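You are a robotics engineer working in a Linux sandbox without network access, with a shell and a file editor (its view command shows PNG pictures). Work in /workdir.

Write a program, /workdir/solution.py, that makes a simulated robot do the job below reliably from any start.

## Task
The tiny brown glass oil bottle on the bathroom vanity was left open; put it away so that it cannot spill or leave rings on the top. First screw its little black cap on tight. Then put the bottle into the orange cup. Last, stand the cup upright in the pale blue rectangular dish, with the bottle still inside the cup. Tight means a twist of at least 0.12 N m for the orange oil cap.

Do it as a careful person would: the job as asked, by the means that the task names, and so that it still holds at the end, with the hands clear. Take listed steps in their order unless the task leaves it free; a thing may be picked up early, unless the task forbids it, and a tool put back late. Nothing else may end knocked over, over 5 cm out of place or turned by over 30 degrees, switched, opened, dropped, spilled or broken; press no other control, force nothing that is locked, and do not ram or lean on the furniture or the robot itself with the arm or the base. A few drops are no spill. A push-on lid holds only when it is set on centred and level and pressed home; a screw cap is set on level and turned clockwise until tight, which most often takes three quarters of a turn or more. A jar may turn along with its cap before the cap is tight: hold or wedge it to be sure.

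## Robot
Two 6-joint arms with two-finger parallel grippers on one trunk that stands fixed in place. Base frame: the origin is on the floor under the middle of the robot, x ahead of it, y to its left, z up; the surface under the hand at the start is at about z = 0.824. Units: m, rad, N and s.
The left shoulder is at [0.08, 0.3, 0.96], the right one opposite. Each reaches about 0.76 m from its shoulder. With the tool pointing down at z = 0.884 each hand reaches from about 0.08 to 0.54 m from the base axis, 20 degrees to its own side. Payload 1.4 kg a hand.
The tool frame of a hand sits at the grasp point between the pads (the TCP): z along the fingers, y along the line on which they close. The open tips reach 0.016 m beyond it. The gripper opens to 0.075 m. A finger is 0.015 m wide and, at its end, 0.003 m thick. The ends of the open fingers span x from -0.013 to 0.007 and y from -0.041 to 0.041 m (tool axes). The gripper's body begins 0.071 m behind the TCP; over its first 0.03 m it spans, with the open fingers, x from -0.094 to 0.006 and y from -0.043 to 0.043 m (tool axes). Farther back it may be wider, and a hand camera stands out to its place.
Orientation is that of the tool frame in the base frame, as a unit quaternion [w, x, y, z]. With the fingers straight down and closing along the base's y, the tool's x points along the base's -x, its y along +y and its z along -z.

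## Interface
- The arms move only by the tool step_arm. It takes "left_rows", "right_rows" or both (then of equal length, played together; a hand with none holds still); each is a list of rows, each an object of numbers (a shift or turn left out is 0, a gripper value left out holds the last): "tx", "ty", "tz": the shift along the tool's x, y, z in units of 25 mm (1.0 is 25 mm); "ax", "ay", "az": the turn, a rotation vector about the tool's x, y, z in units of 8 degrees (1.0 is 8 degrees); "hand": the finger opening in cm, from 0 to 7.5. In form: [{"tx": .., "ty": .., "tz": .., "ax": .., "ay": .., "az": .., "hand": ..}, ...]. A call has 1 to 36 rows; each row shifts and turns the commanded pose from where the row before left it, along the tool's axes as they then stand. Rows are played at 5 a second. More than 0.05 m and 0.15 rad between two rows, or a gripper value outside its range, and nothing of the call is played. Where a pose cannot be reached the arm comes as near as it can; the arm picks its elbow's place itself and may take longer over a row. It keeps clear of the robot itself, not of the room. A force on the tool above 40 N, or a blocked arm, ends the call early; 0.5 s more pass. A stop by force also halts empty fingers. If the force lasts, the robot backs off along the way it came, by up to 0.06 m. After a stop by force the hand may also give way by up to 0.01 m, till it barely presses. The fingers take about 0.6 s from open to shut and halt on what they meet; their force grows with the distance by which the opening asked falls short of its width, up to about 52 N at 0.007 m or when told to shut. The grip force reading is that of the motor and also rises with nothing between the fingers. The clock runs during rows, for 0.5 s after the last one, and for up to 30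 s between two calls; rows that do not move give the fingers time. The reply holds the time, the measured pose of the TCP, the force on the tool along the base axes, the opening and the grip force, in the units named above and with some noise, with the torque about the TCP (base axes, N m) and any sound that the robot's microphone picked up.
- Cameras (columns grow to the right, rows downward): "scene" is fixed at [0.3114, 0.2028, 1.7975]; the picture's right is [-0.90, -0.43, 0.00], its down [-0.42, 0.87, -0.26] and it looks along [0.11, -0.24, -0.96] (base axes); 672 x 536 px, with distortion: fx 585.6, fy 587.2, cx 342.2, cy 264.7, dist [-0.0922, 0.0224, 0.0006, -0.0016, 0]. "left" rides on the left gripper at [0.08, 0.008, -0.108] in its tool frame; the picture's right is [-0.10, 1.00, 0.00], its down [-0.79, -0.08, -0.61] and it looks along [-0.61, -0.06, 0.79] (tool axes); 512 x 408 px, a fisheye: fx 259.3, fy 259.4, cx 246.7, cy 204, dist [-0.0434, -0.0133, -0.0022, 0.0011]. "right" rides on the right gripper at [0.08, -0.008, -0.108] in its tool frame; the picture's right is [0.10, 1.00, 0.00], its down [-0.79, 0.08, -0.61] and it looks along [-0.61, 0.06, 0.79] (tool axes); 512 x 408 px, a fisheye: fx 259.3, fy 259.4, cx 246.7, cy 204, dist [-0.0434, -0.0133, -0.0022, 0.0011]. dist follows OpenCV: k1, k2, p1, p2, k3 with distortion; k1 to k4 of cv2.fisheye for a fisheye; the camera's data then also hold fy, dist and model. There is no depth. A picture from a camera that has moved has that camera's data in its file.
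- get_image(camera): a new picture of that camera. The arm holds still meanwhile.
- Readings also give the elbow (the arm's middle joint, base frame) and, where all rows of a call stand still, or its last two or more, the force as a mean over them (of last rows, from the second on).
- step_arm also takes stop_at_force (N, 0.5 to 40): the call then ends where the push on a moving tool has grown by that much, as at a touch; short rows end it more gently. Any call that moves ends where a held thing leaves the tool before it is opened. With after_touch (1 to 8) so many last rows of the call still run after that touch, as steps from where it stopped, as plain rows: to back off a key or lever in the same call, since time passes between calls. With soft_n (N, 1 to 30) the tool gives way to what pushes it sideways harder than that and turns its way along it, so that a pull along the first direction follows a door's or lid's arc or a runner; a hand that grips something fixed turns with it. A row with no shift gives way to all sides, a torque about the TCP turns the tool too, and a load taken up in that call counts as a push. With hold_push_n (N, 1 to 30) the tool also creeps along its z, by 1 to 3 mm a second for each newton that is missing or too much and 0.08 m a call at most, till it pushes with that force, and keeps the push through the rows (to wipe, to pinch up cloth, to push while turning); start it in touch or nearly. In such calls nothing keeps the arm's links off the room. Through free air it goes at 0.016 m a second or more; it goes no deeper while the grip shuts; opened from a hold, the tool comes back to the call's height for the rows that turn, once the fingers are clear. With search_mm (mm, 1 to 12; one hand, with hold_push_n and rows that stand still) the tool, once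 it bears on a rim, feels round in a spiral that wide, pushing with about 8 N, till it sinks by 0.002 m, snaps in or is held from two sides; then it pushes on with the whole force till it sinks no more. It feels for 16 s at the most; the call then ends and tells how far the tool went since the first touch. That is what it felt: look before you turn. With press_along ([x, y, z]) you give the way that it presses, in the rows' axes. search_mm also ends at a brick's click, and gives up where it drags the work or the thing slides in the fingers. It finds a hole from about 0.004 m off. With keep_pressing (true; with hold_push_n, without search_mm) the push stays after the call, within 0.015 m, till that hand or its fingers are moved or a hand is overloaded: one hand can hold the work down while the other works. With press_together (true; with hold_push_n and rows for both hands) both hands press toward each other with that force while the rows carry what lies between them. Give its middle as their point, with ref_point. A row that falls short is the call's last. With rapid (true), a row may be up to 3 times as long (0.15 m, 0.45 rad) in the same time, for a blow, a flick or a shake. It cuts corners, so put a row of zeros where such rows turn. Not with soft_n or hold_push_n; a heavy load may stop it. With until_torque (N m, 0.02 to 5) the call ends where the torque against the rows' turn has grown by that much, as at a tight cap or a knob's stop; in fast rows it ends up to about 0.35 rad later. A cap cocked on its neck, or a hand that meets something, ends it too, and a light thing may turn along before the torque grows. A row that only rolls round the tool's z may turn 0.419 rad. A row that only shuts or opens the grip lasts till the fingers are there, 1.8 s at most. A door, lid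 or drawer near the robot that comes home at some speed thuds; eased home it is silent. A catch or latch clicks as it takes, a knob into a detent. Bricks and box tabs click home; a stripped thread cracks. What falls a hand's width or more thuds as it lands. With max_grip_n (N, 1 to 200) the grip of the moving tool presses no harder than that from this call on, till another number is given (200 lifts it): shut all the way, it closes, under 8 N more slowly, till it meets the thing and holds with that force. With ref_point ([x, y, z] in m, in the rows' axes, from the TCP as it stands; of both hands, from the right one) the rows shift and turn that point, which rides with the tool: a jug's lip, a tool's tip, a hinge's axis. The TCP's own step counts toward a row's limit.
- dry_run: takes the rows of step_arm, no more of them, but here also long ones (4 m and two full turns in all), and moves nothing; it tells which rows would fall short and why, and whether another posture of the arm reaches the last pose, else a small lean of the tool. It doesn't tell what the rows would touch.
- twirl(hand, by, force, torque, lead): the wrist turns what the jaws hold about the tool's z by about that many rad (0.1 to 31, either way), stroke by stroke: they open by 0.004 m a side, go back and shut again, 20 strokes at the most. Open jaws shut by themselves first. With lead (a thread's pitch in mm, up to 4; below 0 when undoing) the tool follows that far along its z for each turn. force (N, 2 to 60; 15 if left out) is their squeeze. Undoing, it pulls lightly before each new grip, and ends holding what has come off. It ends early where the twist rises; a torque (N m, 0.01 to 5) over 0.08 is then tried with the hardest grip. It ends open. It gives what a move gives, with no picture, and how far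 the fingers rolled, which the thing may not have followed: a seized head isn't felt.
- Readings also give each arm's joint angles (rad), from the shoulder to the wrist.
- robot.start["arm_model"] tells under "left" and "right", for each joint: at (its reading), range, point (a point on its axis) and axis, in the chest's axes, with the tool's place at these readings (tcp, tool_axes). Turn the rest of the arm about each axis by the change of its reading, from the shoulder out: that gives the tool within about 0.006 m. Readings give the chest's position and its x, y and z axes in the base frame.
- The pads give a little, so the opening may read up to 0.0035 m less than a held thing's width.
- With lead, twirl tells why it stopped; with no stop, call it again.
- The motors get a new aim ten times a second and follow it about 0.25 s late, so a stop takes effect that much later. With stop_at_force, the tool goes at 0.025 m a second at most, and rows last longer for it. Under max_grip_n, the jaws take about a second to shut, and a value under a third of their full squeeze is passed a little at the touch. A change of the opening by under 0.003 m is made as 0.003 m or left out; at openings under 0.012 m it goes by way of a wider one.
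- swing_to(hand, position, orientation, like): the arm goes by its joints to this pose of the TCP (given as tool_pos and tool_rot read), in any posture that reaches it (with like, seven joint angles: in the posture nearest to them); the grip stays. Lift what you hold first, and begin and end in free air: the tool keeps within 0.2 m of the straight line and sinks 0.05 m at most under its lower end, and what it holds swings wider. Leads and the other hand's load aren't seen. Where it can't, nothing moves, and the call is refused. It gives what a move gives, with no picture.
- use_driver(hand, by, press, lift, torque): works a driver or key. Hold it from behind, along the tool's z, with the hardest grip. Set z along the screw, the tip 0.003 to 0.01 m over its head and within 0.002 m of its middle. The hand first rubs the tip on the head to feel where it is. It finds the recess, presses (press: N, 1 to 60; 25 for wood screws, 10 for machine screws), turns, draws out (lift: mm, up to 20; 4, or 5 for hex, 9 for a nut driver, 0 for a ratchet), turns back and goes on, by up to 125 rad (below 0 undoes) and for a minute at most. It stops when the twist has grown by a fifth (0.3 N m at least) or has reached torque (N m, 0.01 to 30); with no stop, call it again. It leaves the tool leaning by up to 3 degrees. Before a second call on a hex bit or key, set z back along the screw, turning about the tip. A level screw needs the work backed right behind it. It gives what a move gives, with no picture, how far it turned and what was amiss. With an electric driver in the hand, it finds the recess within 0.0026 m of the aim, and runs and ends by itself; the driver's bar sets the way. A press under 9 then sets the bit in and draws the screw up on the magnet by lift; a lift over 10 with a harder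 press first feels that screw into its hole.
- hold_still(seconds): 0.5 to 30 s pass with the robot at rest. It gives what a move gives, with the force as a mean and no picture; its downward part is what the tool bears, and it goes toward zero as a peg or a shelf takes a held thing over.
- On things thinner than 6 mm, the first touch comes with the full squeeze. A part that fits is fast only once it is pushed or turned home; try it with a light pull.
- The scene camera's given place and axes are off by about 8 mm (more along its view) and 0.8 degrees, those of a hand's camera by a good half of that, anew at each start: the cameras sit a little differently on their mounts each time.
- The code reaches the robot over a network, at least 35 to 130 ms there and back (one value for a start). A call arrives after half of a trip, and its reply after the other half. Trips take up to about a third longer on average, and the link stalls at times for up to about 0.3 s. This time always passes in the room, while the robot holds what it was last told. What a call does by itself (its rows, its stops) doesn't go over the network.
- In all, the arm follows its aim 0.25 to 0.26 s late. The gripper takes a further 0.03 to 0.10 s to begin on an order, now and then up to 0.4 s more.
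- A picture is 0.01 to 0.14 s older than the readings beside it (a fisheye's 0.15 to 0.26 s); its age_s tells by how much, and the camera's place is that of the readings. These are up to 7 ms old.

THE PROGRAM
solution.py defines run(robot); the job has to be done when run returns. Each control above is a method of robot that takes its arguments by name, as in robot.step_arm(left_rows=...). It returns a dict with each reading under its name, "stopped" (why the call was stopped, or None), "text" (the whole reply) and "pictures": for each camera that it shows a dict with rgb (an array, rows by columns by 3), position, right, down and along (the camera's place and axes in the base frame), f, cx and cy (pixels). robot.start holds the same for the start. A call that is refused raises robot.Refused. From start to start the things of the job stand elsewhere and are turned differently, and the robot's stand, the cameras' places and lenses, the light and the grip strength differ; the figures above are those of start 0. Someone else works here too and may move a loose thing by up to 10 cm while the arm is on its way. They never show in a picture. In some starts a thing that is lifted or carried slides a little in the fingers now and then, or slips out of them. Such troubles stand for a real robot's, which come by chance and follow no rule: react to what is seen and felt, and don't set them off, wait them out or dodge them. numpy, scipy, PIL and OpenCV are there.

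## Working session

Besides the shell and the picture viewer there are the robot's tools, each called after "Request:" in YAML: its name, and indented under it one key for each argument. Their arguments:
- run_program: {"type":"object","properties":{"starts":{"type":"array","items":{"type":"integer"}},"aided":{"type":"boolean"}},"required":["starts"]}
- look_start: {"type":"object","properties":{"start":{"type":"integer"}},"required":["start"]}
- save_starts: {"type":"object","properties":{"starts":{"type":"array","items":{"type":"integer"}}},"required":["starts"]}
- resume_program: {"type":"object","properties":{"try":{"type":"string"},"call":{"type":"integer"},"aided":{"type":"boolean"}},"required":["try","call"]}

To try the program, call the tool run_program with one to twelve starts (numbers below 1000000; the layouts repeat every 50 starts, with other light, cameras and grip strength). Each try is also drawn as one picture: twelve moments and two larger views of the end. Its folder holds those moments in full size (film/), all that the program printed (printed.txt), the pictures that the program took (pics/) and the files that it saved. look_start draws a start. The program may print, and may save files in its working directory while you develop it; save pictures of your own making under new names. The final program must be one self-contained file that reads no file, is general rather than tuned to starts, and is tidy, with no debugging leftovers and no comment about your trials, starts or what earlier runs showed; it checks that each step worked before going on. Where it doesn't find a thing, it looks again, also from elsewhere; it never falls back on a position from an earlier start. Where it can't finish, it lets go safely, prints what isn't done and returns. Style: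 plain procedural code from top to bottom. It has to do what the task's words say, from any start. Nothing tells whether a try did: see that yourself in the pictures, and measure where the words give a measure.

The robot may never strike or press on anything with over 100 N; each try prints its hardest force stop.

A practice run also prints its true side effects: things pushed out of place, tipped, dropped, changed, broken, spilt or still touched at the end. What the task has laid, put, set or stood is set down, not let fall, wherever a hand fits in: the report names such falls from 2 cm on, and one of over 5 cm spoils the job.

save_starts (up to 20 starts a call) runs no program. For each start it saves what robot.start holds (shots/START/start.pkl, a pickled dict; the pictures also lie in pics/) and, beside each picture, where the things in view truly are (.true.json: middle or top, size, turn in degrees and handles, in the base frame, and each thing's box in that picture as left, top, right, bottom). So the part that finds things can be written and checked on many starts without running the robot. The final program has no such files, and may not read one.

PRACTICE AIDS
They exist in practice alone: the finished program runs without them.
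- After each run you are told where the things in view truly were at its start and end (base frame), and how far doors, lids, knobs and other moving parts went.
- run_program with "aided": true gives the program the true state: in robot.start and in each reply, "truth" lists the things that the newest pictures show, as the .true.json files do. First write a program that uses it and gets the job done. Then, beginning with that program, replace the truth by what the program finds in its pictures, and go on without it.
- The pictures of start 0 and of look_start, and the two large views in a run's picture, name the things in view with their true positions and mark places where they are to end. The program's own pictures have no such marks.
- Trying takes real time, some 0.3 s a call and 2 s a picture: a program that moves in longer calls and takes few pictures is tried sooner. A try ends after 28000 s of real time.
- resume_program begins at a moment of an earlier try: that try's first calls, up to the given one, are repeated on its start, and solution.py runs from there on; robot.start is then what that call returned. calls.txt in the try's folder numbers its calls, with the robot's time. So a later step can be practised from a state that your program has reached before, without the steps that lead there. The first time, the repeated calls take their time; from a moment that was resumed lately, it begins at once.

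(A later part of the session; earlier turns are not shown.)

Request:
run_program:
  starts: [0,1,2,3,4,5]
  aided: true

```text
start 0: the program ran to its end; ended at 810 s after 351 calls; force stops 0; side effects: none; picture: runs/017_start0/film.png
truly, at the start (base frame, m): orange oil bottle middle [0.431, -0.066, 0.858], turned -34.0 degrees; orange cup middle [0.508, 0.092, 0.872], turned -11.0 degrees; soap dish middle [0.441, -0.208, 0.839], turned -143.0 degrees; curling iron switch middle [0.429, -0.347, 0.866], slid to 0.0 (shut 0.0, open 0.012); curling iron middle [0.473, -0.391, 0.843], turned -45.0 degrees; water spray trigger middle [0.572, -0.31, 0.96], turned to -0.0 degrees (shut 0.0, open 22.0); hair dryer cord middle [0.397, -0.437, 0.927]; curling iron cord middle [0.489, -0.341, 0.719]; curling iron clamp middle [0.506, -0.424, 0.861], turned to -0.0 degrees (shut 0.0, open 20.0); water spray bottle middle [0.601, -0.327, 0.917], turned -120.0 degrees; orange oil cap middle [0.608, 0.17, 0.837], turned -45.0 degrees; glass ring dish middle [0.417, -0.481, 0.985], turned -45.0 degrees; fuchsia lipstick middle [0.343, -0.484, 0.995], turned -45.0 degrees; fuchsia lipstick cap middle [0.343, -0.484, 1.02], turned -45.0 degrees; beard wash bottle middle [0.681, -0.295, 0.899], turned -155.0 degrees; beard wash pump middle [0.678, -0.288, 0.997], slid to -0.0 (shut 0.0, open 0.014)
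truly, at the end (base frame, m): orange oil bottle middle [0.447, -0.205, 0.867], turned -53.0 degrees; orange cup middle [0.447, -0.203, 0.877], turned -39.0 degrees; soap dish middle [0.441, -0.208, 0.839], turned -143.0 degrees; coil hair tie middle [0.366, -0.429, 0.974], turned 35.0 degrees; hair dryer cord middle [0.397, -0.437, 0.927]; curling iron switch middle [0.429, -0.347, 0.866], slid to 0.0 (shut 0.0, open 0.012); fuchsia lipstick middle [0.343, -0.484, 0.995], turned -45.0 degrees; fuchsia lipstick cap middle [0.343, -0.484, 1.02], turned -45.0 degrees; orange oil cap middle [0.447, -0.205, 0.896], turned -154.0 degrees; glass ring dish middle [0.417, -0.481, 0.985], turned -45.0 degrees; coil hair tie middle [0.358, -0.53, 0.974], turned -5.0 degrees; curling iron middle [0.473, -0.391, 0.843], turned -45.0 degrees; curling iron clamp middle [0.506, -0.424, 0.861], turned to -0.0 degrees (shut 0.0, open 20.0); water spray trigger middle [0.572, -0.31, 0.96], turned to -0.0 degrees (shut 0.0, open 22.0); black claw clip middle [0.409, -0.57, 0.989], turned -30.0 degrees; coil hair tie middle [0.468, -0.539, 0.974], turned -45.0 degrees
truly, parts that move: curling iron switch slides from 0 (shut) to 12 (open) mm: 0 at the start, 0 to 0 on the way, 0 at the end; water spray trigger turns from 0 (shut) to 22 (open) degrees: -0 at the start, -0 to -0 on the way, -0 at the end; curling iron clamp turns from 0 (shut) to 20 (open) degrees: -0 at the start, -0 to -0 on the way, -0 at the end; beard wash pump slides from 0 (shut) to 14 (open) mm: -0 at the start, -0 to -0 on the way, -0 at the end; black claw clip jaw turns from 0 (shut) to 45 (open) degrees: -0 at the start, -0 to -0 on the way, -0 at the end; sink stopper slides from 0 (shut) to 6 (open) mm: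 0 at the start, 0 to 0 on the way, 0 at the end; cold sink handle turns from 0 (shut) to 70 (open) degrees: 0 at the start, 0 to 0 on the way, 0 at the end; face mist spray button slides from 0 (shut) to 5 (open) mm: -0 at the start, -0 to -0 on the way, -0 at the end
trouble: the cap does not go over the neck
done: the capped bottle stands in the cup, and the cup in the dish

start 1: the program ran to its end; ended at 839 s after 365 calls; force stops 0; side effects: none; picture: runs/017_start1/film.png
truly, at the start (base frame, m): orange oil bottle middle [0.352, -0.044, 0.858], turned 175.0 degrees; orange cup middle [0.521, 0.117, 0.872], turned 128.0 degrees; soap dish middle [0.445, -0.2, 0.839], turned 28.0 degrees; curling iron switch middle [0.429, -0.347, 0.866], slid to 0.0 (shut 0.0, open 0.012); curling iron middle [0.473, -0.391, 0.843], turned -45.0 degrees; water spray trigger middle [0.572, -0.31, 0.96], turned to -0.0 degrees (shut 0.0, open 22.0); hair dryer cord middle [0.397, -0.437, 0.927]; coil hair tie middle [0.366, -0.429, 0.974], turned 35.0 degrees; curling iron cord middle [0.489, -0.341, 0.719]; curling iron clamp middle [0.506, -0.424, 0.861], turned to -0.0 degrees (shut 0.0, open 20.0); water spray bottle middle [0.601, -0.327, 0.917], turned -120.0 degrees; orange oil cap middle [0.608, 0.17, 0.837], turned -45.0 degrees; glass ring dish middle [0.417, -0.481, 0.985], turned -45.0 degrees; fuchsia lipstick middle [0.343, -0.484, 0.995], turned -45.0 degrees; fuchsia lipstick cap middle [0.343, -0.484, 1.02], turned -45.0 degrees; beard wash bottle middle [0.681, -0.295, 0.899], turned -155.0 degrees
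truly, at the end (base frame, m): orange oil bottle middle [0.525, 0.115, 0.862], turned -152.0 degrees; orange cup middle [0.522, 0.117, 0.872], turned 126.0 degrees; soap dish middle [0.445, -0.2, 0.839], turned 28.0 degrees; coil hair tie middle [0.366, -0.429, 0.974], turned 35.0 degrees; fuchsia lipstick middle [0.343, -0.484, 0.995], turned -45.0 degrees; fuchsia lipstick cap middle [0.343, -0.484, 1.02], turned -45.0 degrees; hair dryer cord middle [0.397, -0.437, 0.927]; curling iron switch middle [0.429, -0.347, 0.866], slid to 0.0 (shut 0.0, open 0.012); glass ring dish middle [0.417, -0.481, 0.985], turned -45.0 degrees; coil hair tie middle [0.358, -0.53, 0.974], turned -5.0 degrees; orange oil cap middle [0.525, 0.115, 0.891], turned -66.0 degrees; curling iron middle [0.473, -0.391, 0.843], turned -45.0 degrees; curling iron clamp middle [0.506, -0.424, 0.861], turned to -0.0 degrees (shut 0.0, open 20.0); black claw clip middle [0.409, -0.57, 0.989], turned -30.0 degrees; water spray trigger middle [0.572, -0.31, 0.96], turned to -0.0 degrees (shut 0.0, open 22.0); coil hair tie middle [0.468, -0.539, 0.974], turned -45.0 degrees
truly, parts that move: curling iron switch slides from 0 (shut) to 12 (open) mm: 0 at the start, 0 to 0 on the way, 0 at the end; water spray trigger turns from 0 (shut) to 22 (open) degrees: -0 at the start, -0 to -0 on the way, -0 at the end; curling iron clamp turns from 0 (shut) to 20 (open) degrees: -0 at the start, -0 to -0 on the way, -0 at the end; beard wash pump slides from 0 (shut) to 14 (open) mm: -0 at the start, -0 to -0 on the way, -0 at the end; black claw clip jaw turns from 0 (shut) to 45 (open) degrees: -0 at the start, -0 to -0 on the way, -0 at the end; sink stopper slides from 0 (shut) to 6 (open) mm: 0 at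 the start, 0 to 0 on the way, 0 at the end; cold sink handle turns from 0 (shut) to 70 (open) degrees: 0 at the start, 0 to 0 on the way, 0 at the end; face mist spray button slides from 0 (shut) to 5 (open) mm: -0 at the start, -0 to -0 on the way, -0 at the end
trouble: the right hand was stopped (out of reach)
trouble: the right hand is held up by something
trouble: the cap does not go over the neck
trouble: the right hand is held up by something
trouble: the right hand is held up by something
trouble: the right hand is held up by something
trouble: the right hand is held up by something
trouble: the right hand is held up by something
not done: the cup is not in the dish

start 2: the program ran to its end; ended at 428 s after 181 calls; force stops 0; side effects: orange oil/cap on the floor; picture: runs/017_start2/film.png
truly, at the start (base frame, m): orange oil bottle middle [0.482, 0.067, 0.858], turned -41.0 degrees; orange cup middle [0.588, 0.168, 0.872], turned -129.0 degrees; soap dish middle [0.414, -0.088, 0.839], turned -136.0 degrees; curling iron middle [0.508, -0.355, 0.843], turned -45.0 degrees; hair dryer cord middle [0.432, -0.401, 0.927]; coil hair tie middle [0.401, -0.394, 0.974], turned 35.0 degrees; curling iron clamp middle [0.542, -0.389, 0.861], turned to -0.0 degrees (shut 0.0, open 20.0); curling iron cord middle [0.525, -0.306, 0.719]; water spray trigger middle [0.607, -0.275, 0.96], turned to -0.0 degrees (shut 0.0, open 22.0); fuchsia lipstick middle [0.378, -0.449, 0.995], turned -45.0 degrees; glass ring dish middle [0.453, -0.445, 0.985], turned -45.0 degrees; water spray bottle middle [0.636, -0.291, 0.917], turned -120.0 degrees; fuchsia lipstick cap middle [0.378, -0.449, 1.02], turned -45.0 degrees; orange oil cap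 middle [0.643, 0.205, 0.837], turned -45.0 degrees; coil hair tie middle [0.393, -0.495, 0.974], turned -5.0 degrees; toilet flush lever middle [0.439, -0.482, 0.728], turned to -0.0 degrees (shut 0.0, open 32.0)
truly, at the end (base frame, m): orange oil bottle middle [0.481, 0.064, 0.858], turned -42.0 degrees; orange cup middle [0.566, 0.144, 0.872], turned -132.0 degrees; soap dish middle [0.414, -0.088, 0.839], turned -136.0 degrees; coil hair tie middle [0.401, -0.394, 0.974], turned 35.0 degrees; fuchsia lipstick middle [0.378, -0.449, 0.995], turned -45.0 degrees; fuchsia lipstick cap middle [0.378, -0.449, 1.02], turned -45.0 degrees; hair dryer cord middle [0.432, -0.401, 0.927]; curling iron switch middle [0.465, -0.312, 0.866], slid to 0.0 (shut 0.0, open 0.012); coil hair tie middle [0.393, -0.495, 0.974], turned -5.0 degrees; glass ring dish middle [0.453, -0.445, 0.985], turned -45.0 degrees; curling iron middle [0.508, -0.355, 0.843], turned -45.0 degrees; black claw clip middle [0.444, -0.535, 0.989], turned -30.0 degrees; black claw clip jaw middle [0.433, -0.554, 0.985], turned to -0.0 degrees (shut 0.0, open 45.0); curling iron clamp middle [0.542, -0.389, 0.861], turned to -0.0 degrees (shut 0.0, open 20.0); coil hair tie middle [0.503, -0.503, 0.974], turned -45.0 degrees; water spray trigger middle [0.607, -0.275, 0.96], turned to -0.0 degrees (shut 0.0, open 22.0)
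truly, parts that move: curling iron clamp turns from 0 (shut) to 20 (open) degrees: -0 at the start, -0 to -0 on the way, -0 at the end; water spray trigger turns from 0 (shut) to 22 (open) degrees: -0 at the start, -0 to -0 on the way, -0 at the end; toilet flush lever turns from 0 (shut) to 32 (open) degrees: -0 at the start, -0 to -0 on the way, -0 at the end; curling iron switch slides from 0 (shut) to 12 (open) mm: 0 at the start, 0 to 0 on the way, 0 at the end; black claw clip jaw turns from 0 (shut) to 45 (open) degrees: -0 at the start, -0 to -0 on the way, -0 at the end; sink stopper slides from 0 (shut) to 6 (open) mm: 0 at the start, 0 to 0 on the way, 0 at the end; cold sink handle turns from 0 (shut) to 70 (open) degrees: 0 at the start, 0 to 0 on the way, 0 at the end; beard wash pump slides from 0 (shut) to 14 (open) mm: -0 at the start, -0 to -0 on the way, -0 at the end
trouble: the fingers did not close on the cap
trouble: the bottle is not where it was
trouble: the bottle is not where it was
trouble: the bottle is not where it was
trouble: the bottle is not where it was
not done: the cap is not tight; the bottle is not in the cup; the cup is not in the dish

start 3: the program ran to its end; ended at 472 s after 220 calls; force stops 0; side effects: none; picture: runs/017_start3/film.png
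truly, at the start (base frame, m): orange oil bottle middle [0.501, 0.004, 0.858], turned -57.0 degrees; orange cup middle [0.573, 0.093, 0.872], turned 149.0 degrees; soap dish middle [0.492, -0.191, 0.839], turned 132.0 degrees; curling iron switch middle [0.5, -0.347, 0.866], slid to 0.0 (shut 0.0, open 0.012); coil hair tie middle [0.436, -0.429, 0.974], turned 35.0 degrees; hair dryer cord middle [0.467, -0.437, 0.927]; fuchsia lipstick middle [0.414, -0.484, 0.995], turned -45.0 degrees; fuchsia lipstick cap middle [0.414, -0.484, 1.02], turned -45.0 degrees; curling iron middle [0.543, -0.391, 0.843], turned -45.0 degrees; glass ring dish middle [0.488, -0.481, 0.985], turned -45.0 degrees; coil hair tie middle [0.429, -0.53, 0.974], turned -5.0 degrees; curling iron clamp middle [0.577, -0.424, 0.861], turned to -0.0 degrees (shut 0.0, open 20.0); curling iron cord middle [0.56, -0.341, 0.719]; orange oil cap middle [0.679, 0.17, 0.837], turned -45.0 degrees; toilet flush lever middle [0.474, -0.518, 0.728], turned to -0.0 degrees (shut 0.0, open 32.0); black claw clip middle [0.479, -0.57, 0.989], turned -30.0 degrees
truly, at the end (base frame, m): orange oil bottle middle [0.503, -0.196, 0.867], turned -71.0 degrees; orange cup middle [0.498, -0.194, 0.877], turned 126.0 degrees; soap dish middle [0.492, -0.191, 0.839], turned 132.0 degrees; coil hair tie middle [0.436, -0.429, 0.974], turned 35.0 degrees; fuchsia lipstick middle [0.414, -0.484, 0.995], turned -45.0 degrees; fuchsia lipstick cap middle [0.414, -0.484, 1.02], turned -45.0 degrees; hair dryer cord middle [0.467, -0.437, 0.927]; curling iron switch middle [0.5, -0.347, 0.866], slid to 0.0 (shut 0.0, open 0.012); orange oil cap middle [0.503, -0.196, 0.896], turned -131.0 degrees; coil hair tie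 middle [0.429, -0.53, 0.974], turned -5.0 degrees; glass ring dish middle [0.488, -0.481, 0.985], turned -45.0 degrees; curling iron middle [0.543, -0.391, 0.843], turned -45.0 degrees; black claw clip middle [0.479, -0.57, 0.989], turned -30.0 degrees; black claw clip jaw middle [0.468, -0.59, 0.985], turned to -0.0 degrees (shut 0.0, open 45.0); curling iron clamp middle [0.577, -0.424, 0.861], turned to -0.0 degrees (shut 0.0, open 20.0); coil hair tie middle [0.539, -0.539, 0.974], turned -45.0 degrees
truly, parts that move: curling iron switch slides from 0 (shut) to 12 (open) mm: 0 at the start, 0 to 0 on the way, 0 at the end; curling iron clamp turns from 0 (shut) to 20 (open) degrees: -0 at the start, -0 to -0 on the way, -0 at the end; toilet flush lever turns from 0 (shut) to 32 (open) degrees: -0 at the start, -0 to -0 on the way, -0 at the end; water spray trigger turns from 0 (shut) to 22 (open) degrees: -0 at the start, -0 to -0 on the way, -0 at the end; black claw clip jaw turns from 0 (shut) to 45 (open) degrees: -0 at the start, -0 to -0 on the way, -0 at the end; sink stopper slides from 0 (shut) to 6 (open) mm: 0 at the start, 0 to 0 on the way, 0 at the end; hair dryer switch slides from 0 (shut) to 18 (open) mm: 0 at the start, 0 to 0 on the way, 0 at the end; beard wash pump slides from 0 (shut) to 14 (open) mm: -0 at the start, -0 to -0 on the way, -0 at the end
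done: the capped bottle stands in the cup, and the cup in the dish

start 4: the program crashed; ended at 439 s after 177 calls; force stops 0; side effects: orange oil is still touched; picture: runs/017_start4/film.png
truly, at the start (base frame, m): orange oil bottle middle [0.554, 0.054, 0.858], turned 148.0 degrees; orange cup middle [0.618, 0.151, 0.872], turned 47.0 degrees; soap dish middle [0.462, -0.082, 0.839], turned -78.0 degrees; coil hair tie middle [0.472, -0.394, 0.974], turned 35.0 degrees; hair dryer cord middle [0.503, -0.401, 0.927]; curling iron switch middle [0.535, -0.312, 0.866], slid to 0.0 (shut 0.0, open 0.012); fuchsia lipstick middle [0.449, -0.449, 0.995], turned -45.0 degrees; fuchsia lipstick cap middle [0.449, -0.449, 1.02], turned -45.0 degrees; coil hair tie middle [0.464, -0.495, 0.974], turned -5.0 degrees; glass ring dish middle [0.523, -0.445, 0.985], turned -45.0 degrees; curling iron middle [0.579, -0.355, 0.843], turned -45.0 degrees; toilet flush lever middle [0.51, -0.482, 0.728], turned to -0.0 degrees (shut 0.0, open 32.0); curling iron clamp middle [0.612, -0.389, 0.861], turned to -0.0 degrees (shut 0.0, open 20.0); black claw clip middle [0.515, -0.535, 0.989], turned -30.0 degrees; orange oil cap middle [0.714, 0.205, 0.837], turned -45.0 degrees; curling iron cord middle [0.595, -0.306, 0.719]
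truly, at the end (base frame, m): orange oil bottle middle [0.532, 0.061, 0.859], turned 148.0 degrees; orange cup middle [0.618, 0.151, 0.872], turned 47.0 degrees; soap dish middle [0.462, -0.082, 0.839], turned -78.0 degrees; orange oil cap middle [0.532, 0.061, 0.887], turned -84.0 degrees; curling iron switch middle [0.535, -0.312, 0.866], slid to 0.0 (shut 0.0, open 0.012); water spray trigger middle [0.678, -0.275, 0.96], turned to -0.0 degrees (shut 0.0, open 22.0); cold sink handle middle [0.846, -0.162, 0.888], turned to 0.0 degrees (shut 0.0, open 70.0); curling iron cord middle [0.595, -0.306, 0.719]; water spray bottle middle [0.707, -0.291, 0.917], turned -120.0 degrees; beard wash pump middle [0.784, -0.253, 0.997], slid to -0.0 (shut 0.0, open 0.014); beard wash bottle middle [0.787, -0.26, 0.899], turned -155.0 degrees; curling iron middle [0.579, -0.355, 0.843], turned -45.0 degrees; hot sink handle middle [0.933, -0.076, 0.888], turned to 0.0 degrees (shut 0.0, open 70.0); pop-up drain rod middle [0.913, -0.142, 0.879], slid to -0.0 (shut 0.0, open 0.02)
truly, parts that move: curling iron switch slides from 0 (shut) to 12 (open) mm: 0 at the start, 0 to 0 on the way, 0 at the end; toilet flush lever turns from 0 (shut) to 32 (open) degrees: -0 at the start, -0 to -0 on the way, -0 at the end; curling iron clamp turns from 0 (shut) to 20 (open) degrees: -0 at the start, -0 to -0 on the way, -0 at the end; black claw clip jaw turns from 0 (shut) to 45 (open) degrees: -0 at the start, -0 to -0 on the way, -0 at the end; sink stopper slides from 0 (shut) to 6 (open) mm: 0 at the start, 0 to 0 on the way, 0 at the end; water spray trigger turns from 0 (shut) to 22 (open) degrees: -0 at the start, -0 to -0 on the way, -0 at the end; cold sink handle turns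 from 0 (shut) to 70 (open) degrees: 0 at the start, 0 to 0 on the way, 0 at the end; beard wash pump slides from 0 (shut) to 14 (open) mm: -0 at the start, -0 to -0 on the way, -0 at the end
trouble: the left hand has no free way
Traceback (most recent call last):
  File "solution.py", line 1543, in run
    step()
    ~~~~^^
  File "solution.py", line 1609, in g
    o=f(*a,**k)
  File "solution.py", line 1421, in tighten_cap
    park("left")
    ~~~~^^^^^^^^
  File "solution.py", line 1021, in park
    travel(hand, parked(hand))
    ~~~~~~^^^^^^^^^^^^^^^^^^^^
  File "solution.py", line 967, in travel
    raise Trouble(f"the {hand} hand has no free way")
<run_path>.Trouble: the left hand has no free way

During handling of the above exception, another exception occurred:

Traceback (most recent call last):
  File "solution.py", line 1634, in run
    try: _run(_Rec(robot))
         ~~~~^^^^^^^^^^^^^
  File "solution.py", line 1548, in run
    let_go(hand)
    ~~~~~~^^^^^^
  File "solution.py", line 1609, in g
    o=f(*a,**k)
  File "solution.py", line 1532, in let_go
    park(hand)
    ~~~~^^^^^^
  File "solution.py", line 1021, in park
    travel(hand, parked(hand))
    ~~~~~~^^^^^^^^^^^^^^^^^^^^
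  File "solution.py", line 967, in travel
    raise Trouble(f"the {hand} hand has no free way")
<run_path>.Trouble: the left hand has no free way

start 5: the program crashed; ended at 235 s after 105 calls; force stops 0; side effects: orange oil is still touched; orange oil/cap is still touched; soap cup is still touched; picture: runs/017_start5/film.png
truly, at the start (base frame, m): orange oil bottle middle [0.444, -0.065, 0.858], turned -31.0 degrees; orange cup middle [0.568, 0.161, 0.872], turned -103.0 degrees; soap dish middle [0.489, -0.187, 0.839], turned -56.0 degrees; curling iron middle [0.508, -0.355, 0.843], turned -45.0 degrees; hair dryer cord middle [0.432, -0.401, 0.927]; coil hair tie middle [0.401, -0.394, 0.974], turned 35.0 degrees; curling iron clamp middle [0.542, -0.389, 0.861], turned to -0.0 degrees (shut 0.0, open 20.0); curling iron cord middle [0.525, -0.306, 0.719]; water spray trigger middle [0.607, -0.275, 0.96], turned to -0.0 degrees (shut 0.0, open 22.0); fuchsia lipstick middle [0.378, -0.449, 0.995], turned -45.0 degrees; glass ring dish middle [0.453, -0.445, 0.985], turned -45.0 degrees; water spray bottle middle [0.636, -0.291, 0.917], turned -120.0 degrees; fuchsia lipstick cap middle [0.378, -0.449, 1.02], turned -45.0 degrees; orange oil cap middle [0.643, 0.205, 0.837], turned -45.0 degrees; coil hair tie middle [0.393, -0.495, 0.974], turned -5.0 degrees; toilet flush lever middle [0.439, -0.482, 0.728], turned to -0.0 degrees (shut 0.0, open 32.0)
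truly, at the end (base frame, m): orange oil bottle middle [0.393, -0.015, 0.859], turned -27.0 degrees; orange cup middle [0.639, 0.221, 0.872], turned -105.0 degrees; soap dish middle [0.489, -0.187, 0.839], turned -56.0 degrees; orange oil cap middle [0.65, 0.205, 0.898], turned -49.0 degrees; face mist spray button middle [0.927, 0.155, 0.919], slid to -0.0 (shut 0.0, open 0.005); face mist bottle middle [0.927, 0.155, 0.87], turned -115.0 degrees; curling iron switch middle [0.465, -0.312, 0.866], slid to 0.0 (shut 0.0, open 0.012); hand soap bottle middle [0.923, 0.081, 0.899], turned -85.0 degrees; sink stopper middle [0.704, -0.022, 0.711], slid to 0.0 (shut 0.0, open 0.006); hand soap pump middle [0.914, 0.08, 0.997], slid to -0.0 (shut 0.0, open 0.014); curling iron cord middle [0.525, -0.306, 0.719]; water spray trigger middle [0.607, -0.275, 0.96], turned to -0.0 degrees (shut 0.0, open 22.0); curling iron middle [0.508, -0.355, 0.843], turned -45.0 degrees; hot sink handle middle [0.862, -0.076, 0.888], turned to 0.0 degrees (shut 0.0, open 70.0); water spray bottle middle [0.636, -0.291, 0.917], turned -120.0 degrees; body lotion bottle middle [1.006, 0.079, 0.924], turned -130.0 degrees
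truly, parts that move: curling iron clamp turns from 0 (shut) to 20 (open) degrees: -0 at the start, -0 to -0 on the way, -0 at the end; water spray trigger turns from 0 (shut) to 22 (open) degrees: -0 at the start, -0 to -0 on the way, -0 at the end; toilet flush lever turns from 0 (shut) to 32 (open) degrees: -0 at the start, -0 to -0 on the way, -0 at the end; black claw clip jaw turns from 0 (shut) to 45 (open) degrees: -0 at the start, -0 to -0 on the way, -0 at the end; curling iron switch slides from 0 (shut) to 12 (open) mm: 0 at the start, 0 to 0 on the way, 0 at the end; beard wash pump slides from 0 (shut) to 14 (open) mm: -0 at the start, -0 to -0 on the way, -0 at the end; sink stopper slides from 0 (shut) to 6 (open) mm: 0 at the start, 0 to 0 on the way, 0 at the end; cold sink handle turns from 0 (shut) to 70 (open) degrees: 0 at the start, 0 to 0 on the way, 0 at the end
trouble: the left hand is held up by something
Traceback (most recent call last):
  File "solution.py", line 1543, in run
    step()
    ~~~~^^
  File "solution.py", line 1609, in g
    o=f(*a,**k)
  File "solution.py", line 1387, in put_cap_on
    seat_cap(setting[0])
    ~~~~~~~~^^^^^^^^^^^^
  File "solution.py", line 1609, in g
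    o=f(*a,**k)
  File "solution.py", line 1342, in seat_cap
    settle("left", hovering(UP * 0.02), 2 * MM, 2)
    ~~~~~~^^^^^^^^^^^^^^^^^^^^^^^^^^^^^^^^^^^^^^^^
  File "solution.py", line 867, in settle
    raise Trouble(f"the {hand} hand is held up by something")
<run_path>.Trouble: the left hand is held up by something

During handling of the above exception, another exception occurred:

Traceback (most recent call last):
  File "solution.py", line 1634, in run
    try: _run(_Rec(robot))
         ~~~~^^^^^^^^^^^^^
  File "solution.py", line 1548, in run
    let_go(hand)
    ~~~~~~^^^^^^
  File "solution.py", line 1609, in g
    o=f(*a,**k)
  File "solution.py", line 1522, in let_go
    lower(hand, home)
    ~~~~~^^^^^^^^^^^^
  File "solution.py", line 1609, in g
    o=f(*a,**k)
  File "solution.py", line 1226, in lower
    settle(hand, bringing(name, place + UP * 0.006, azimuth), 2 * MM, 2)
    ~~~~~~^^^^^^^^^^^^^^^^^^^^^^^^^^^^^^^^^^^^^^^^^^^^^^^^^^^^^^^^^^^^^^
  File "solution.py", line 867, in settle
    raise Trouble(f"the {hand} hand is held up by something")
<run_path>.Trouble: the left hand is held up by something
```

```bash
cd /workdir; grep -n -A75 "seat_cap" runs/017_start0/dev.txt | cut -c1-170 | head -75; echo; grep -n -A22 "seat_cap" runs/017_start0/dev.txt | cut -c1-170 | tail -23
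```

```text
51:> seat_cap [-1.833] call 69 t=117
52- pic26 left fingers:0.76/0.89 bottle:0.95/0.87 cap:1.00/0.60 | cap[-10.7  -2.3   2.1]t0/1 bottle[-11.1  -2.8   0.3]t1/0 cup[-11.8  -4.9  -0.6]t0/0 0.2s
53-   ease -15.1 rel [ 1.2 -1.1 22.5] centres [ 1.6 -0.9 61. ] TRUE [ 2.  1. 59.] 1 0 [-1.3, 0.6, 0.8]
54-   ease -2.0 rel [-0.7  0.2 18.1] centres [-0.3  0.3 56.6] TRUE [ 0.  2. 54.] 1 0 [-1.6, 0.5, 0.1]
55- pic27 left fingers:0.73/0.89 bottle:0.93/0.94 cap:1.00/0.58 | cap[-10.9  -3.    1.7]t1/1 bottle[-11.3  -2.8   0.9]t1/0 cup[-11.8  -4.9  -0.6]t0/0 0.2s
56- pic28 right fingers:0.33/0.69 cup:1.00/0.50 bottle:0.73/0.58 cap:0.58/0.44 | cap[-11.4  -7.2  -0.7]t2/1 bottle[-12.3  -3.3   1.5]t1/0 cup[-11.4  -5.1  -0.6]t0/0 0.4s
57-   ease -9.7 rel [-2.2 -0.2  6.1] centres [-1.3 -0.2 44.6] TRUE [ 0.  6. 45.] 2 1 [-1.4, 0.8, -1.1]
58-   ease -9.6 rel [ 0.2 -1.1 -2. ] centres [ 1.2 -1.  36.5] TRUE [ 3.  5. 37.] 1 0 [-1.6, 1.6, 0.1]
59-   ease -4.5 rel [ 1.  -2.2 -2.2] centres [ 1.8 -2.1 36.3] TRUE [ 4.  4. 37.] 0 0 [-0.2, -0.2, 2.2]
60-   ease 10.8 rel [-1.3  1.4  1.2] centres [-0.3  1.4 39.7] TRUE [ 1.  7. 40.] 2 0 [-0.2, 1.3, -0.5]
61-   ease 2.0 rel [1.4 1.2 3.2] centres [ 2.4  1.2 41.7] TRUE [ 4.  7. 42.] 2 0 [0.0, -0.4, -0.8]
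62-   ease 1.3 rel [-0.  -0.1  4.9] centres [ 1.  -0.1 43.4] TRUE [ 2.  6. 44.] 2 0 [-1.6, 0.8, -0.3]
63-   ease -8.4 rel [ 0.1 -1.2 -1.4] centres [ 1.  -1.2 37.1] TRUE [ 2.  4. 37.] 1 0 [0.5, -0.1, 0.9]
64-   ease -4.5 rel [ 1.8 -2.5 -2.3] centres [ 2.7 -2.3 36.2] TRUE [ 4.  4. 37.] 0 0 [-1.9, 1.2, 1.2]
65-   ease 10.8 rel [-0.  -0.6  2.6] centres [ 0.9 -0.6 41.1] TRUE [ 3.  6. 42.] 1 0 [-4.7, 3.0, -2.0]
66-   ease 2.2 rel [-0.5  0.4  4.7] centres [ 0.5  0.4 43.2] TRUE [ 2.  6. 44.] 1 0 [-2.3, 1.4, -1.3]
67-   ease 0.2 rel [1.3 0.1 4.5] centres [ 2.2  0.1 43. ] TRUE [ 4.  6. 43.] 1 0 [-0.3, 0.2, -0.9]
68-   ease 0.2 rel [1.3 0.5 5.1] centres [ 2.3  0.6 43.6] TRUE [ 3.  7. 44.] 1 0 [2.5, -1.8, 1.3]
69-   ease -0.1 rel [-0.4  0.6  5.6] centres [ 0.5  0.6 44.1] TRUE [ 2.  6. 45.] 1 0 [-0.3, 1.1, 0.1]
70-   ease -9.1 rel [ 1.6  0.7 -1.6] centres [ 2.5  0.7 36.9] TRUE [ 3.  6. 37.] 1 0 [0.8, -1.2, 0.9]
71-   ease -4.5 rel [ 2.  -2.2 -2.2] centres [ 2.8 -2.1 36.2] TRUE [ 5.  4. 37.] 1 0 [2.5, -1.0, 2.5]
72-   ease 10.7 rel [0.8 1.  2.4] centres [ 1.8  1.  40.8] TRUE [ 2.  6. 41.] 1 0 [3.0, -2.5, 0.4]
73-   ease 2.4 rel [ 0.8 -1.3  4.4] centres [ 1.8 -1.3 42.9] TRUE [ 3.  4. 43.] 1 0 [-1.6, 1.1, -0.9]
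74-   ease -7.9 rel [ 0.7 -2.2 -2. ] centres [ 1.6 -2.2 36.5] TRUE [ 3.  4. 37.] 1 0 [-0.3, 0.7, 0.6]
75-   ease -4.5 rel [ 2.  -3.8 -2.2] centres [ 2.8 -3.7 36.2] TRUE [ 5.  2. 37.] 1 0 [-0.4, 1.5, 0.9]
76-   ease 10.7 rel [ 1.3 -1.1  2. ] centres [ 2.2 -1.1 40.5] TRUE [ 3.  4. 41.] 1 0 [-0.8, 0.0, -0.4]
77-   ease 17.1 rel [-0.8  0.8 17.8] centres [ 0.2  0.7 56.3] TRUE [ 1.  6. 57.] 1 0 [-2.1, 1.1, -1.2]
78- pic29 left fingers:0.70/0.89 bottle:0.93/1.00 cap:1.00/0.58 | cap[-10.7  -4.5   0.9]t2/1 bottle[-10.5  -3.1   0.9]t1/0 cup[-11.4  -5.2  -0.6]t0/0 0.1s
79- pic30 right fingers:0.35/0.68 cup:1.00/0.49 bottle:0.96/1.00 cap:1.00/1.00 | cap[-11.3  -3.6   1.8]t2/1 bottle[-12.7  -3.7   1.2]t1/0 cup[-11.7  -5.6  -0.6]t0/0 0.4s
80-   ease -15.3 rel [ 1.  -1.   7.5] centres [ 1.5 -0.8 46. ] TRUE [ 2.  2. 44.] 0 0 [1.8, -0.6, 0.5]
81-   ease -1.6 rel [-0.  -0.2  5.4] centres [ 0.6  0.  43.9] TRUE [ 1.  2. 42.] 1 0 [0.6, -2.2, 0.4]
82-   ease -8.9 rel [ 1.4 -0.5  0.3] centres [ 1.9 -0.3 38.8] TRUE [ 3.  3. 37.] 1 0 [-0.5, -0.1, 1.9]
83-   ease 8.5 rel [1.2 1.3 3.4] centres [ 1.8  1.4 41.9] TRUE [ 2.  4. 40.] 1 0 [2.9, -2.4, -0.1]
84-   ease -0.0 rel [-1.5 -0.4  4.2] centres [-0.8 -0.3 42.7] TRUE [ 0.  3. 40.] 1 0 [1.8, -2.0, -1.0]
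85-   ease 0.6 rel [-1.5 -0.8  4.1] centres [-0.8 -0.7 42.6] TRUE [ 0.  2. 40.] 1 0 [-0.6, 0.6, -1.0]
86-   ease -7.6 rel [ 0.2 -1.7 -0.8] centres [ 0.7 -1.6 37.7] TRUE [ 1.  1. 36.] 1 0 [1.1, -0.9, 1.8]
87-   ease 9.6 rel [-0.8 -0.6  6.8] centres [-0.2 -0.6 45.3] TRUE [ 0.  2. 43.] 1 0 [-0.8, 0.0, -0.6]
88-   ease -1.4 rel [0.5 1.6 5.8] centres [ 1.1  1.7 44.2] TRUE [ 1.  4. 42.] 1 0 [-0.9, 0.6, 0.6]
89-   ease -0.6 rel [-0.8  1.4  4.5] centres [-0.2  1.5 43. ] TRUE [ 0.  4. 41.] 1 0 [-1.5, 0.6, -1.2]
90-   ease -8.0 rel [-0.1  1.2  0.3] centres [ 0.4  1.3 38.8] TRUE [ 1.  4. 37.] 1 0 [-2.1, 2.0, -0.3]
91-   ease 8.5 rel [0.  1.2 5.4] centres [ 0.6  1.3 43.9] TRUE [ 1.  4. 42.] 1 0 [0.9, -1.1, -0.6]
92-   ease -0.1 rel [3.  0.2 5.9] centres [ 3.5  0.4 44.4] TRUE [ 4.  3. 43.] 1 0 [-2.0, 1.5, -0.9]
93-   ease -0.7 rel [1.8 0.6 4.4] centres [ 2.4  0.6 42.9] TRUE [ 3.  4. 41.] 1 0 [-1.7, 1.1, -0.9]
94-   ease -7.9 rel [ 3.2 -0.   0. ] centres [ 3.8  0.1 38.5] TRUE [ 4.  3. 37.] 1 0 [2.9, -2.2, 1.7]
95-   ease 8.8 rel [1.8 0.4 3.8] centres [ 2.5  0.5 42.3] TRUE [ 3.  3. 40.] 1 0 [-2.0, 1.0, 0.2]
96-   ease 14.5 rel [ 0.4 -0.1 18.2] centres [ 1.  -0.1 56.7] TRUE [ 1.  2. 55.] 2 0 [2.7, -2.5, 0.9]
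97- pic31 left fingers:0.71/0.88 bottle:0.88/0.86 cap:0.98/0.52 | cap[-11.1  -3.7   1.6]t2/2 bottle[-10.8  -3.4   0.6]t1/0 cup[-11.7  -5.6  -0.6]t0/0 0.1s
98- pic32 right fingers:0.35/0.67 cup:0.99/0.50 bottle:0.95/0.73 cap:1.00/0.74 | cap[-11.4  -3.9   1.9]t2/2 bottle[-12.6  -3.9   1.2]t1/0 cup[-11.7  -5.8  -0.6]t0/0 0.5s
99-   ease -13.0 rel [-0.6 -2.2  7. ] centres [-0.3 -2.1 45.5] TRUE [ 1.  1. 43.] 0 0 [1.6, -0.3, 0.7]
100-   ease -1.1 rel [-2.2 -2.   5.2] centres [-1.8 -1.9 43.7] TRUE [-1.  1. 41.] 1 0 [1.1, -1.3, -0.2]
101-   ease -8.7 rel [ 0.1 -4.1  0.7] centres [ 0.5 -3.9 39.2] TRUE [ 1. -1. 37.] 1 0 [1.1, -0.6, 0.8]
102-   ease 8.1 rel [-0.7 -1.3  5.4] centres [-0.3 -1.2 43.9] TRUE [ 1.  2. 42.] 1 0 [-0.8, 1.0, -0.8]
103-   ease 0.1 rel [1.1 1.5 6.5] centres [ 1.5  1.7 45. ] TRUE [ 2.  4. 43.] 0 0 [-2.0, 1.0, -0.2]
104-   ease -1.1 rel [1.3 1.8 5.4] centres [ 1.7  2.  43.9] TRUE [ 3.  5. 42.] 0 0 [2.0, -1.1, 0.3]
105-   ease -8.9 rel [1.9 0.7 0.4] centres [ 2.2  1.  38.9] TRUE [ 3.  3. 37.] 1 0 [0.7, -0.2, 0.6]
106-   ease 8.5 rel [0.9 2.6 3.4] centres [ 1.4  2.7 41.9] TRUE [ 2.  5. 40.] 1 0 [-2.6, 2.4, -1.4]
107-   ease 0.1 rel [-1.5  2.3  1.6] centres [-1.   2.4 40.1] TRUE [ 0.  5. 38.] 1 0 [2.3, -1.6, -0.7]
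108-   ease 2.4 rel [-1.3  0.2  5.7] centres [-1.   0.5 44.2] TRUE [ 0.  3. 42.] 1 0 [1.9, -1.8, 0.9]
109-   ease -0.6 rel [-3.1  0.3  5.8] centres [-2.7  0.6 44.3] TRUE [-2.  3. 42.] 1 0 [-2.7, 2.3, -1.1]
110-   ease -0.6 rel [-1.7  0.6  5.4] centres [-1.3  0.9 43.9] TRUE [ 0.  4. 42.] 1 0 [-1.6, 1.4, -0.6]
111-   ease -8.9 rel [-0.6 -1.3  0.4] centres [-0.3 -1.  38.9] TRUE [ 0.  1. 37.] 1 0 [1.0, -1.0, 0.7]
112-   ease 8.3 rel [-1.6  0.9  4.3] centres [-1.2  1.1 42.8] TRUE [-1.  3. 41.] 1 0 [1.4, -0.3, -0.4]
113-   ease 0.4 rel [ 2.4 -2.   6.7] centres [ 2.6 -1.7 45.2] TRUE [ 3.  1. 43.] 1 0 [0.9, -0.4, 1.3]
114-   ease -1.3 rel [ 1.6 -2.4  4.8] centres [ 1.9 -2.1 43.3] TRUE [ 2.  0. 41.] 1 0 [0.0, 0.8, -0.1]
115-   ease 0.1 rel [ 0.4 -0.6  2.4] centres [ 0.7 -0.4 40.9] TRUE [ 1.  2. 39.] 1 0 [1.3, -1.4, -1.1]
116-   ease 1.8 rel [ 1.5 -1.   5.7] centres [ 1.8 -0.8 44.2] TRUE [ 2.  1. 42.] 1 0 [3.0, -2.2, 1.1]
117-   ease -9.2 rel [ 2.  -3.2  0.3] centres [ 2.2 -2.9 38.8] TRUE [ 3.  0. 37.] 1 0 [-1.1, 0.0, 1.2]
118-   ease 8.4 rel [ 0.7 -1.5  3.8] centres [ 1.1 -1.2 42.3] TRUE [ 2.  2. 40.] 0 0 [-1.0, 1.2, -0.6]
119-   ease 15.3 rel [-0.7 -0.2 18.4] centres [-0.4  0.1 56.9] TRUE [ 0.  2. 55.] 1 0 [-2.6, 0.6, -0.8]
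120- pic33 left fingers:0.70/0.88 bottle:0.93/1.00 cap:0.98/0.59 | cap[-11.3  -4.    1.8]t1/1 bottle[-11.   -3.5   0.6]t1/0 cup[-11.7  -5.8  -0.6]t0/0 0.2s
121- pic34 right fingers:0.35/0.67 cup:1.00/0.49 bottle:0.95/0.81 cap:1.00/0.81 | cap[-11.7  -4.3   2.1]t1/1 bottle[-12.8  -4.1   1.2]t1/0 cup[-11.8  -6.   -0.6]t0/0 0.5s
122-   ease -13.7 rel [ 0.2 -4.   9.7] centres [ 0.7 -3.7 48.2] TRUE [ 1. -1. 46.] 0 0 [-1.1, 1.2, 0.1]
123-   ease -3.0 rel [-2.  -2.7  4.5] centres [-1.4 -2.6 43. ] TRUE [ 0.  0. 41.] 1 0 [-0.6, -0.3, 1.4]
124-   ease 0.7 rel [-0.  -2.4  5. ] centres [ 0.6 -2.2 43.5] TRUE [ 1.  0. 41.] 1 0 [2.0, -0.7, 0.3]
125-   ease 0.4 rel [-1.4 -2.7  4.9] centres [-0.8 -2.5 43.4] TRUE [ 0.  0. 41.] 1 0 [-0.9, 0.3, -0.8]

172:> seat_cap [-1.833] call 204 t=479
173- pic48 left fingers:0.78/0.86 bottle:1.00/1.00 cap:1.00/0.55 | cap[-10.2  -3.6   1.2]t1/1 bottle[-10.9  -3.8  -0.4]t1/0 cup[-11.2  -6.7  -0.7]t0/0 0.2s
174-   ease -15.1 rel [ 0.9 -0.3 21.7] centres [ 1.5 -0.4 60.2] TRUE [ 2.  1. 57.] 1 0 [-1.5, 0.3, -0.6]
175- pic49 left fingers:0.75/0.86 bottle:0.94/1.00 cap:1.00/0.55 | cap[-11.3  -3.9   1.6]t1/1 bottle[-11.2  -3.6   0. ]t1/0 cup[-11.2  -6.7  -0.7]t0/0 0.2s
176- pic50 right fingers:0.32/0.68 cup:1.00/0.49 bottle:0.95/0.84 cap:1.00/0.88 | cap[-11.3  -4.2   1.8]t1/1 bottle[-13.   -3.9   0.5]t1/0 cup[-11.2  -6.8  -0.7]t0/0 0.5s
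177-   ease -15.3 rel [-1.  -0.   5.7] centres [-0.2 -0.2 44.2] TRUE [ 0.  3. 42.] 1 0 [-1.0, 1.9, -1.0]
178-   ease -9.2 rel [-0.5 -1.7  0.9] centres [ 0.3 -1.8 39.4] TRUE [ 1.  1. 37.] 1 0 [0.0, 0.6, 1.0]
179-   ease 8.7 rel [-1.  -0.3  4.2] centres [-0.2 -0.5 42.7] TRUE [ 0.  2. 40.] 2 0 [2.9, -2.3, 0.6]
180-   ease -0.3 rel [ 0.2 -1.1  4.1] centres [ 1.1 -1.3 42.6] TRUE [ 1.  1. 40.] 2 0 [-0.2, -0.7, -0.6]
181-   ease 0.6 rel [-0.1  0.7  4.8] centres [ 0.8  0.4 43.3] TRUE [ 1.  3. 41.] 2 0 [-4.4, 3.1, -1.2]
182-   ease -8.3 rel [ 1.6 -0.2  1.1] centres [ 2.4 -0.3 39.6] TRUE [ 3.  3. 37.] 1 0 [0.4, -0.8, 0.5]
183-   ease 8.5 rel [0.4 1.3 5.1] centres [ 1.3  1.1 43.6] TRUE [ 2.  3. 41.] 2 0 [-1.5, 1.2, -0.5]
184-   ease -0.0 rel [ 0.8 -0.4  5.3] centres [ 1.7 -0.6 43.8] TRUE [ 2.  1. 41.] 2 0 [-0.2, -0.7, 0.8]
185-   ease -8.8 rel [ 2.  -3.6  0.8] centres [ 2.8 -3.7 39.3] TRUE [ 4. -1. 37.] 1 0 [-3.2, 2.2, -0.2]
186-   ease 8.8 rel [ 0.7 -1.5  3.7] centres [ 1.5 -1.7 42.2] TRUE [ 2.  1. 39.] 2 0 [-0.4, -0.1, -1.1]
187-   ease -0.3 rel [-0.5  1.2  3.7] centres [ 0.4  1.  42.2] TRUE [ 1.  3. 39.] 2 0 [1.2, -0.9, 0.1]
188-   ease -7.2 rel [ 0.4 -0.6  1.1] centres [ 1.2 -0.7 39.6] TRUE [ 2.  2. 37.] 1 0 [0.7, -0.9, 0.7]
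189-   ease 8.5 rel [-0.9  1.   6.1] centres [-0.   0.8 44.6] TRUE [ 1.  3. 42.] 1 0 [-2.4, 2.3, -0.4]
190-   ease 14.6 rel [-0.4  0.  19.3] centres [ 0.4 -0.2 57.8] TRUE [ 1.  2. 55.] 2 0 [-2.6, 1.6, -0.9]
191- pic51 left fingers:0.70/0.87 bottle:0.90/1.00 cap:0.98/0.54 | cap[-10.6  -4.5   2.2]t2/2 bottle[-11.1  -4.1   0.2]t1/0 cup[-11.2  -6.8  -0.7]t0/0 0.2s
192- pic52 right fingers:0.36/0.66 cup:1.00/0.49 bottle:0.94/0.72 cap:1.00/0.78 | cap[-10.6  -4.9   2.2]t1/2 bottle[-12.8  -4.2   0.7]t2/0 cup[-11.2  -6.9  -0.7]t0/0 0.5s
193-   ease -13.5 rel [-1.8 -1.7  6.1] centres [-0.9 -1.8 44.6] TRUE [-1.  0. 42.] 1 0 [-0.7, -0.1, -0.7]
194-   ease -0.5 rel [-2.2 -1.5  6.9] centres [-1.2 -1.7 45.4] TRUE [-1.  1. 44.] 2 0 [-1.2, 2.1, -0.6]
```

```bash
cd /workdir && python3 - <<'E'
import cv2,numpy as np
R='runs/017_start0/'
ims=[]
for n,box in ((31,(380,200,660,520)),(32,(380,200,660,520)),(28,(380,200,660,520))):
    im=cv2.imread(R+f'o{n:03d}.jpg'); ims.append(im)
cv2.imwrite('/tmp/m.png',np.vstack([np.hstack([cv2.resize(i,None,fx=.5,fy=.5) for i in ims]),np.hstack([cv2.resize(i[280:620,360:616],None,fx=2,fy=2,interpolation=cv2.INTER_NEAREST) for i in ims])]))
E
```

```text
(no output)
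```

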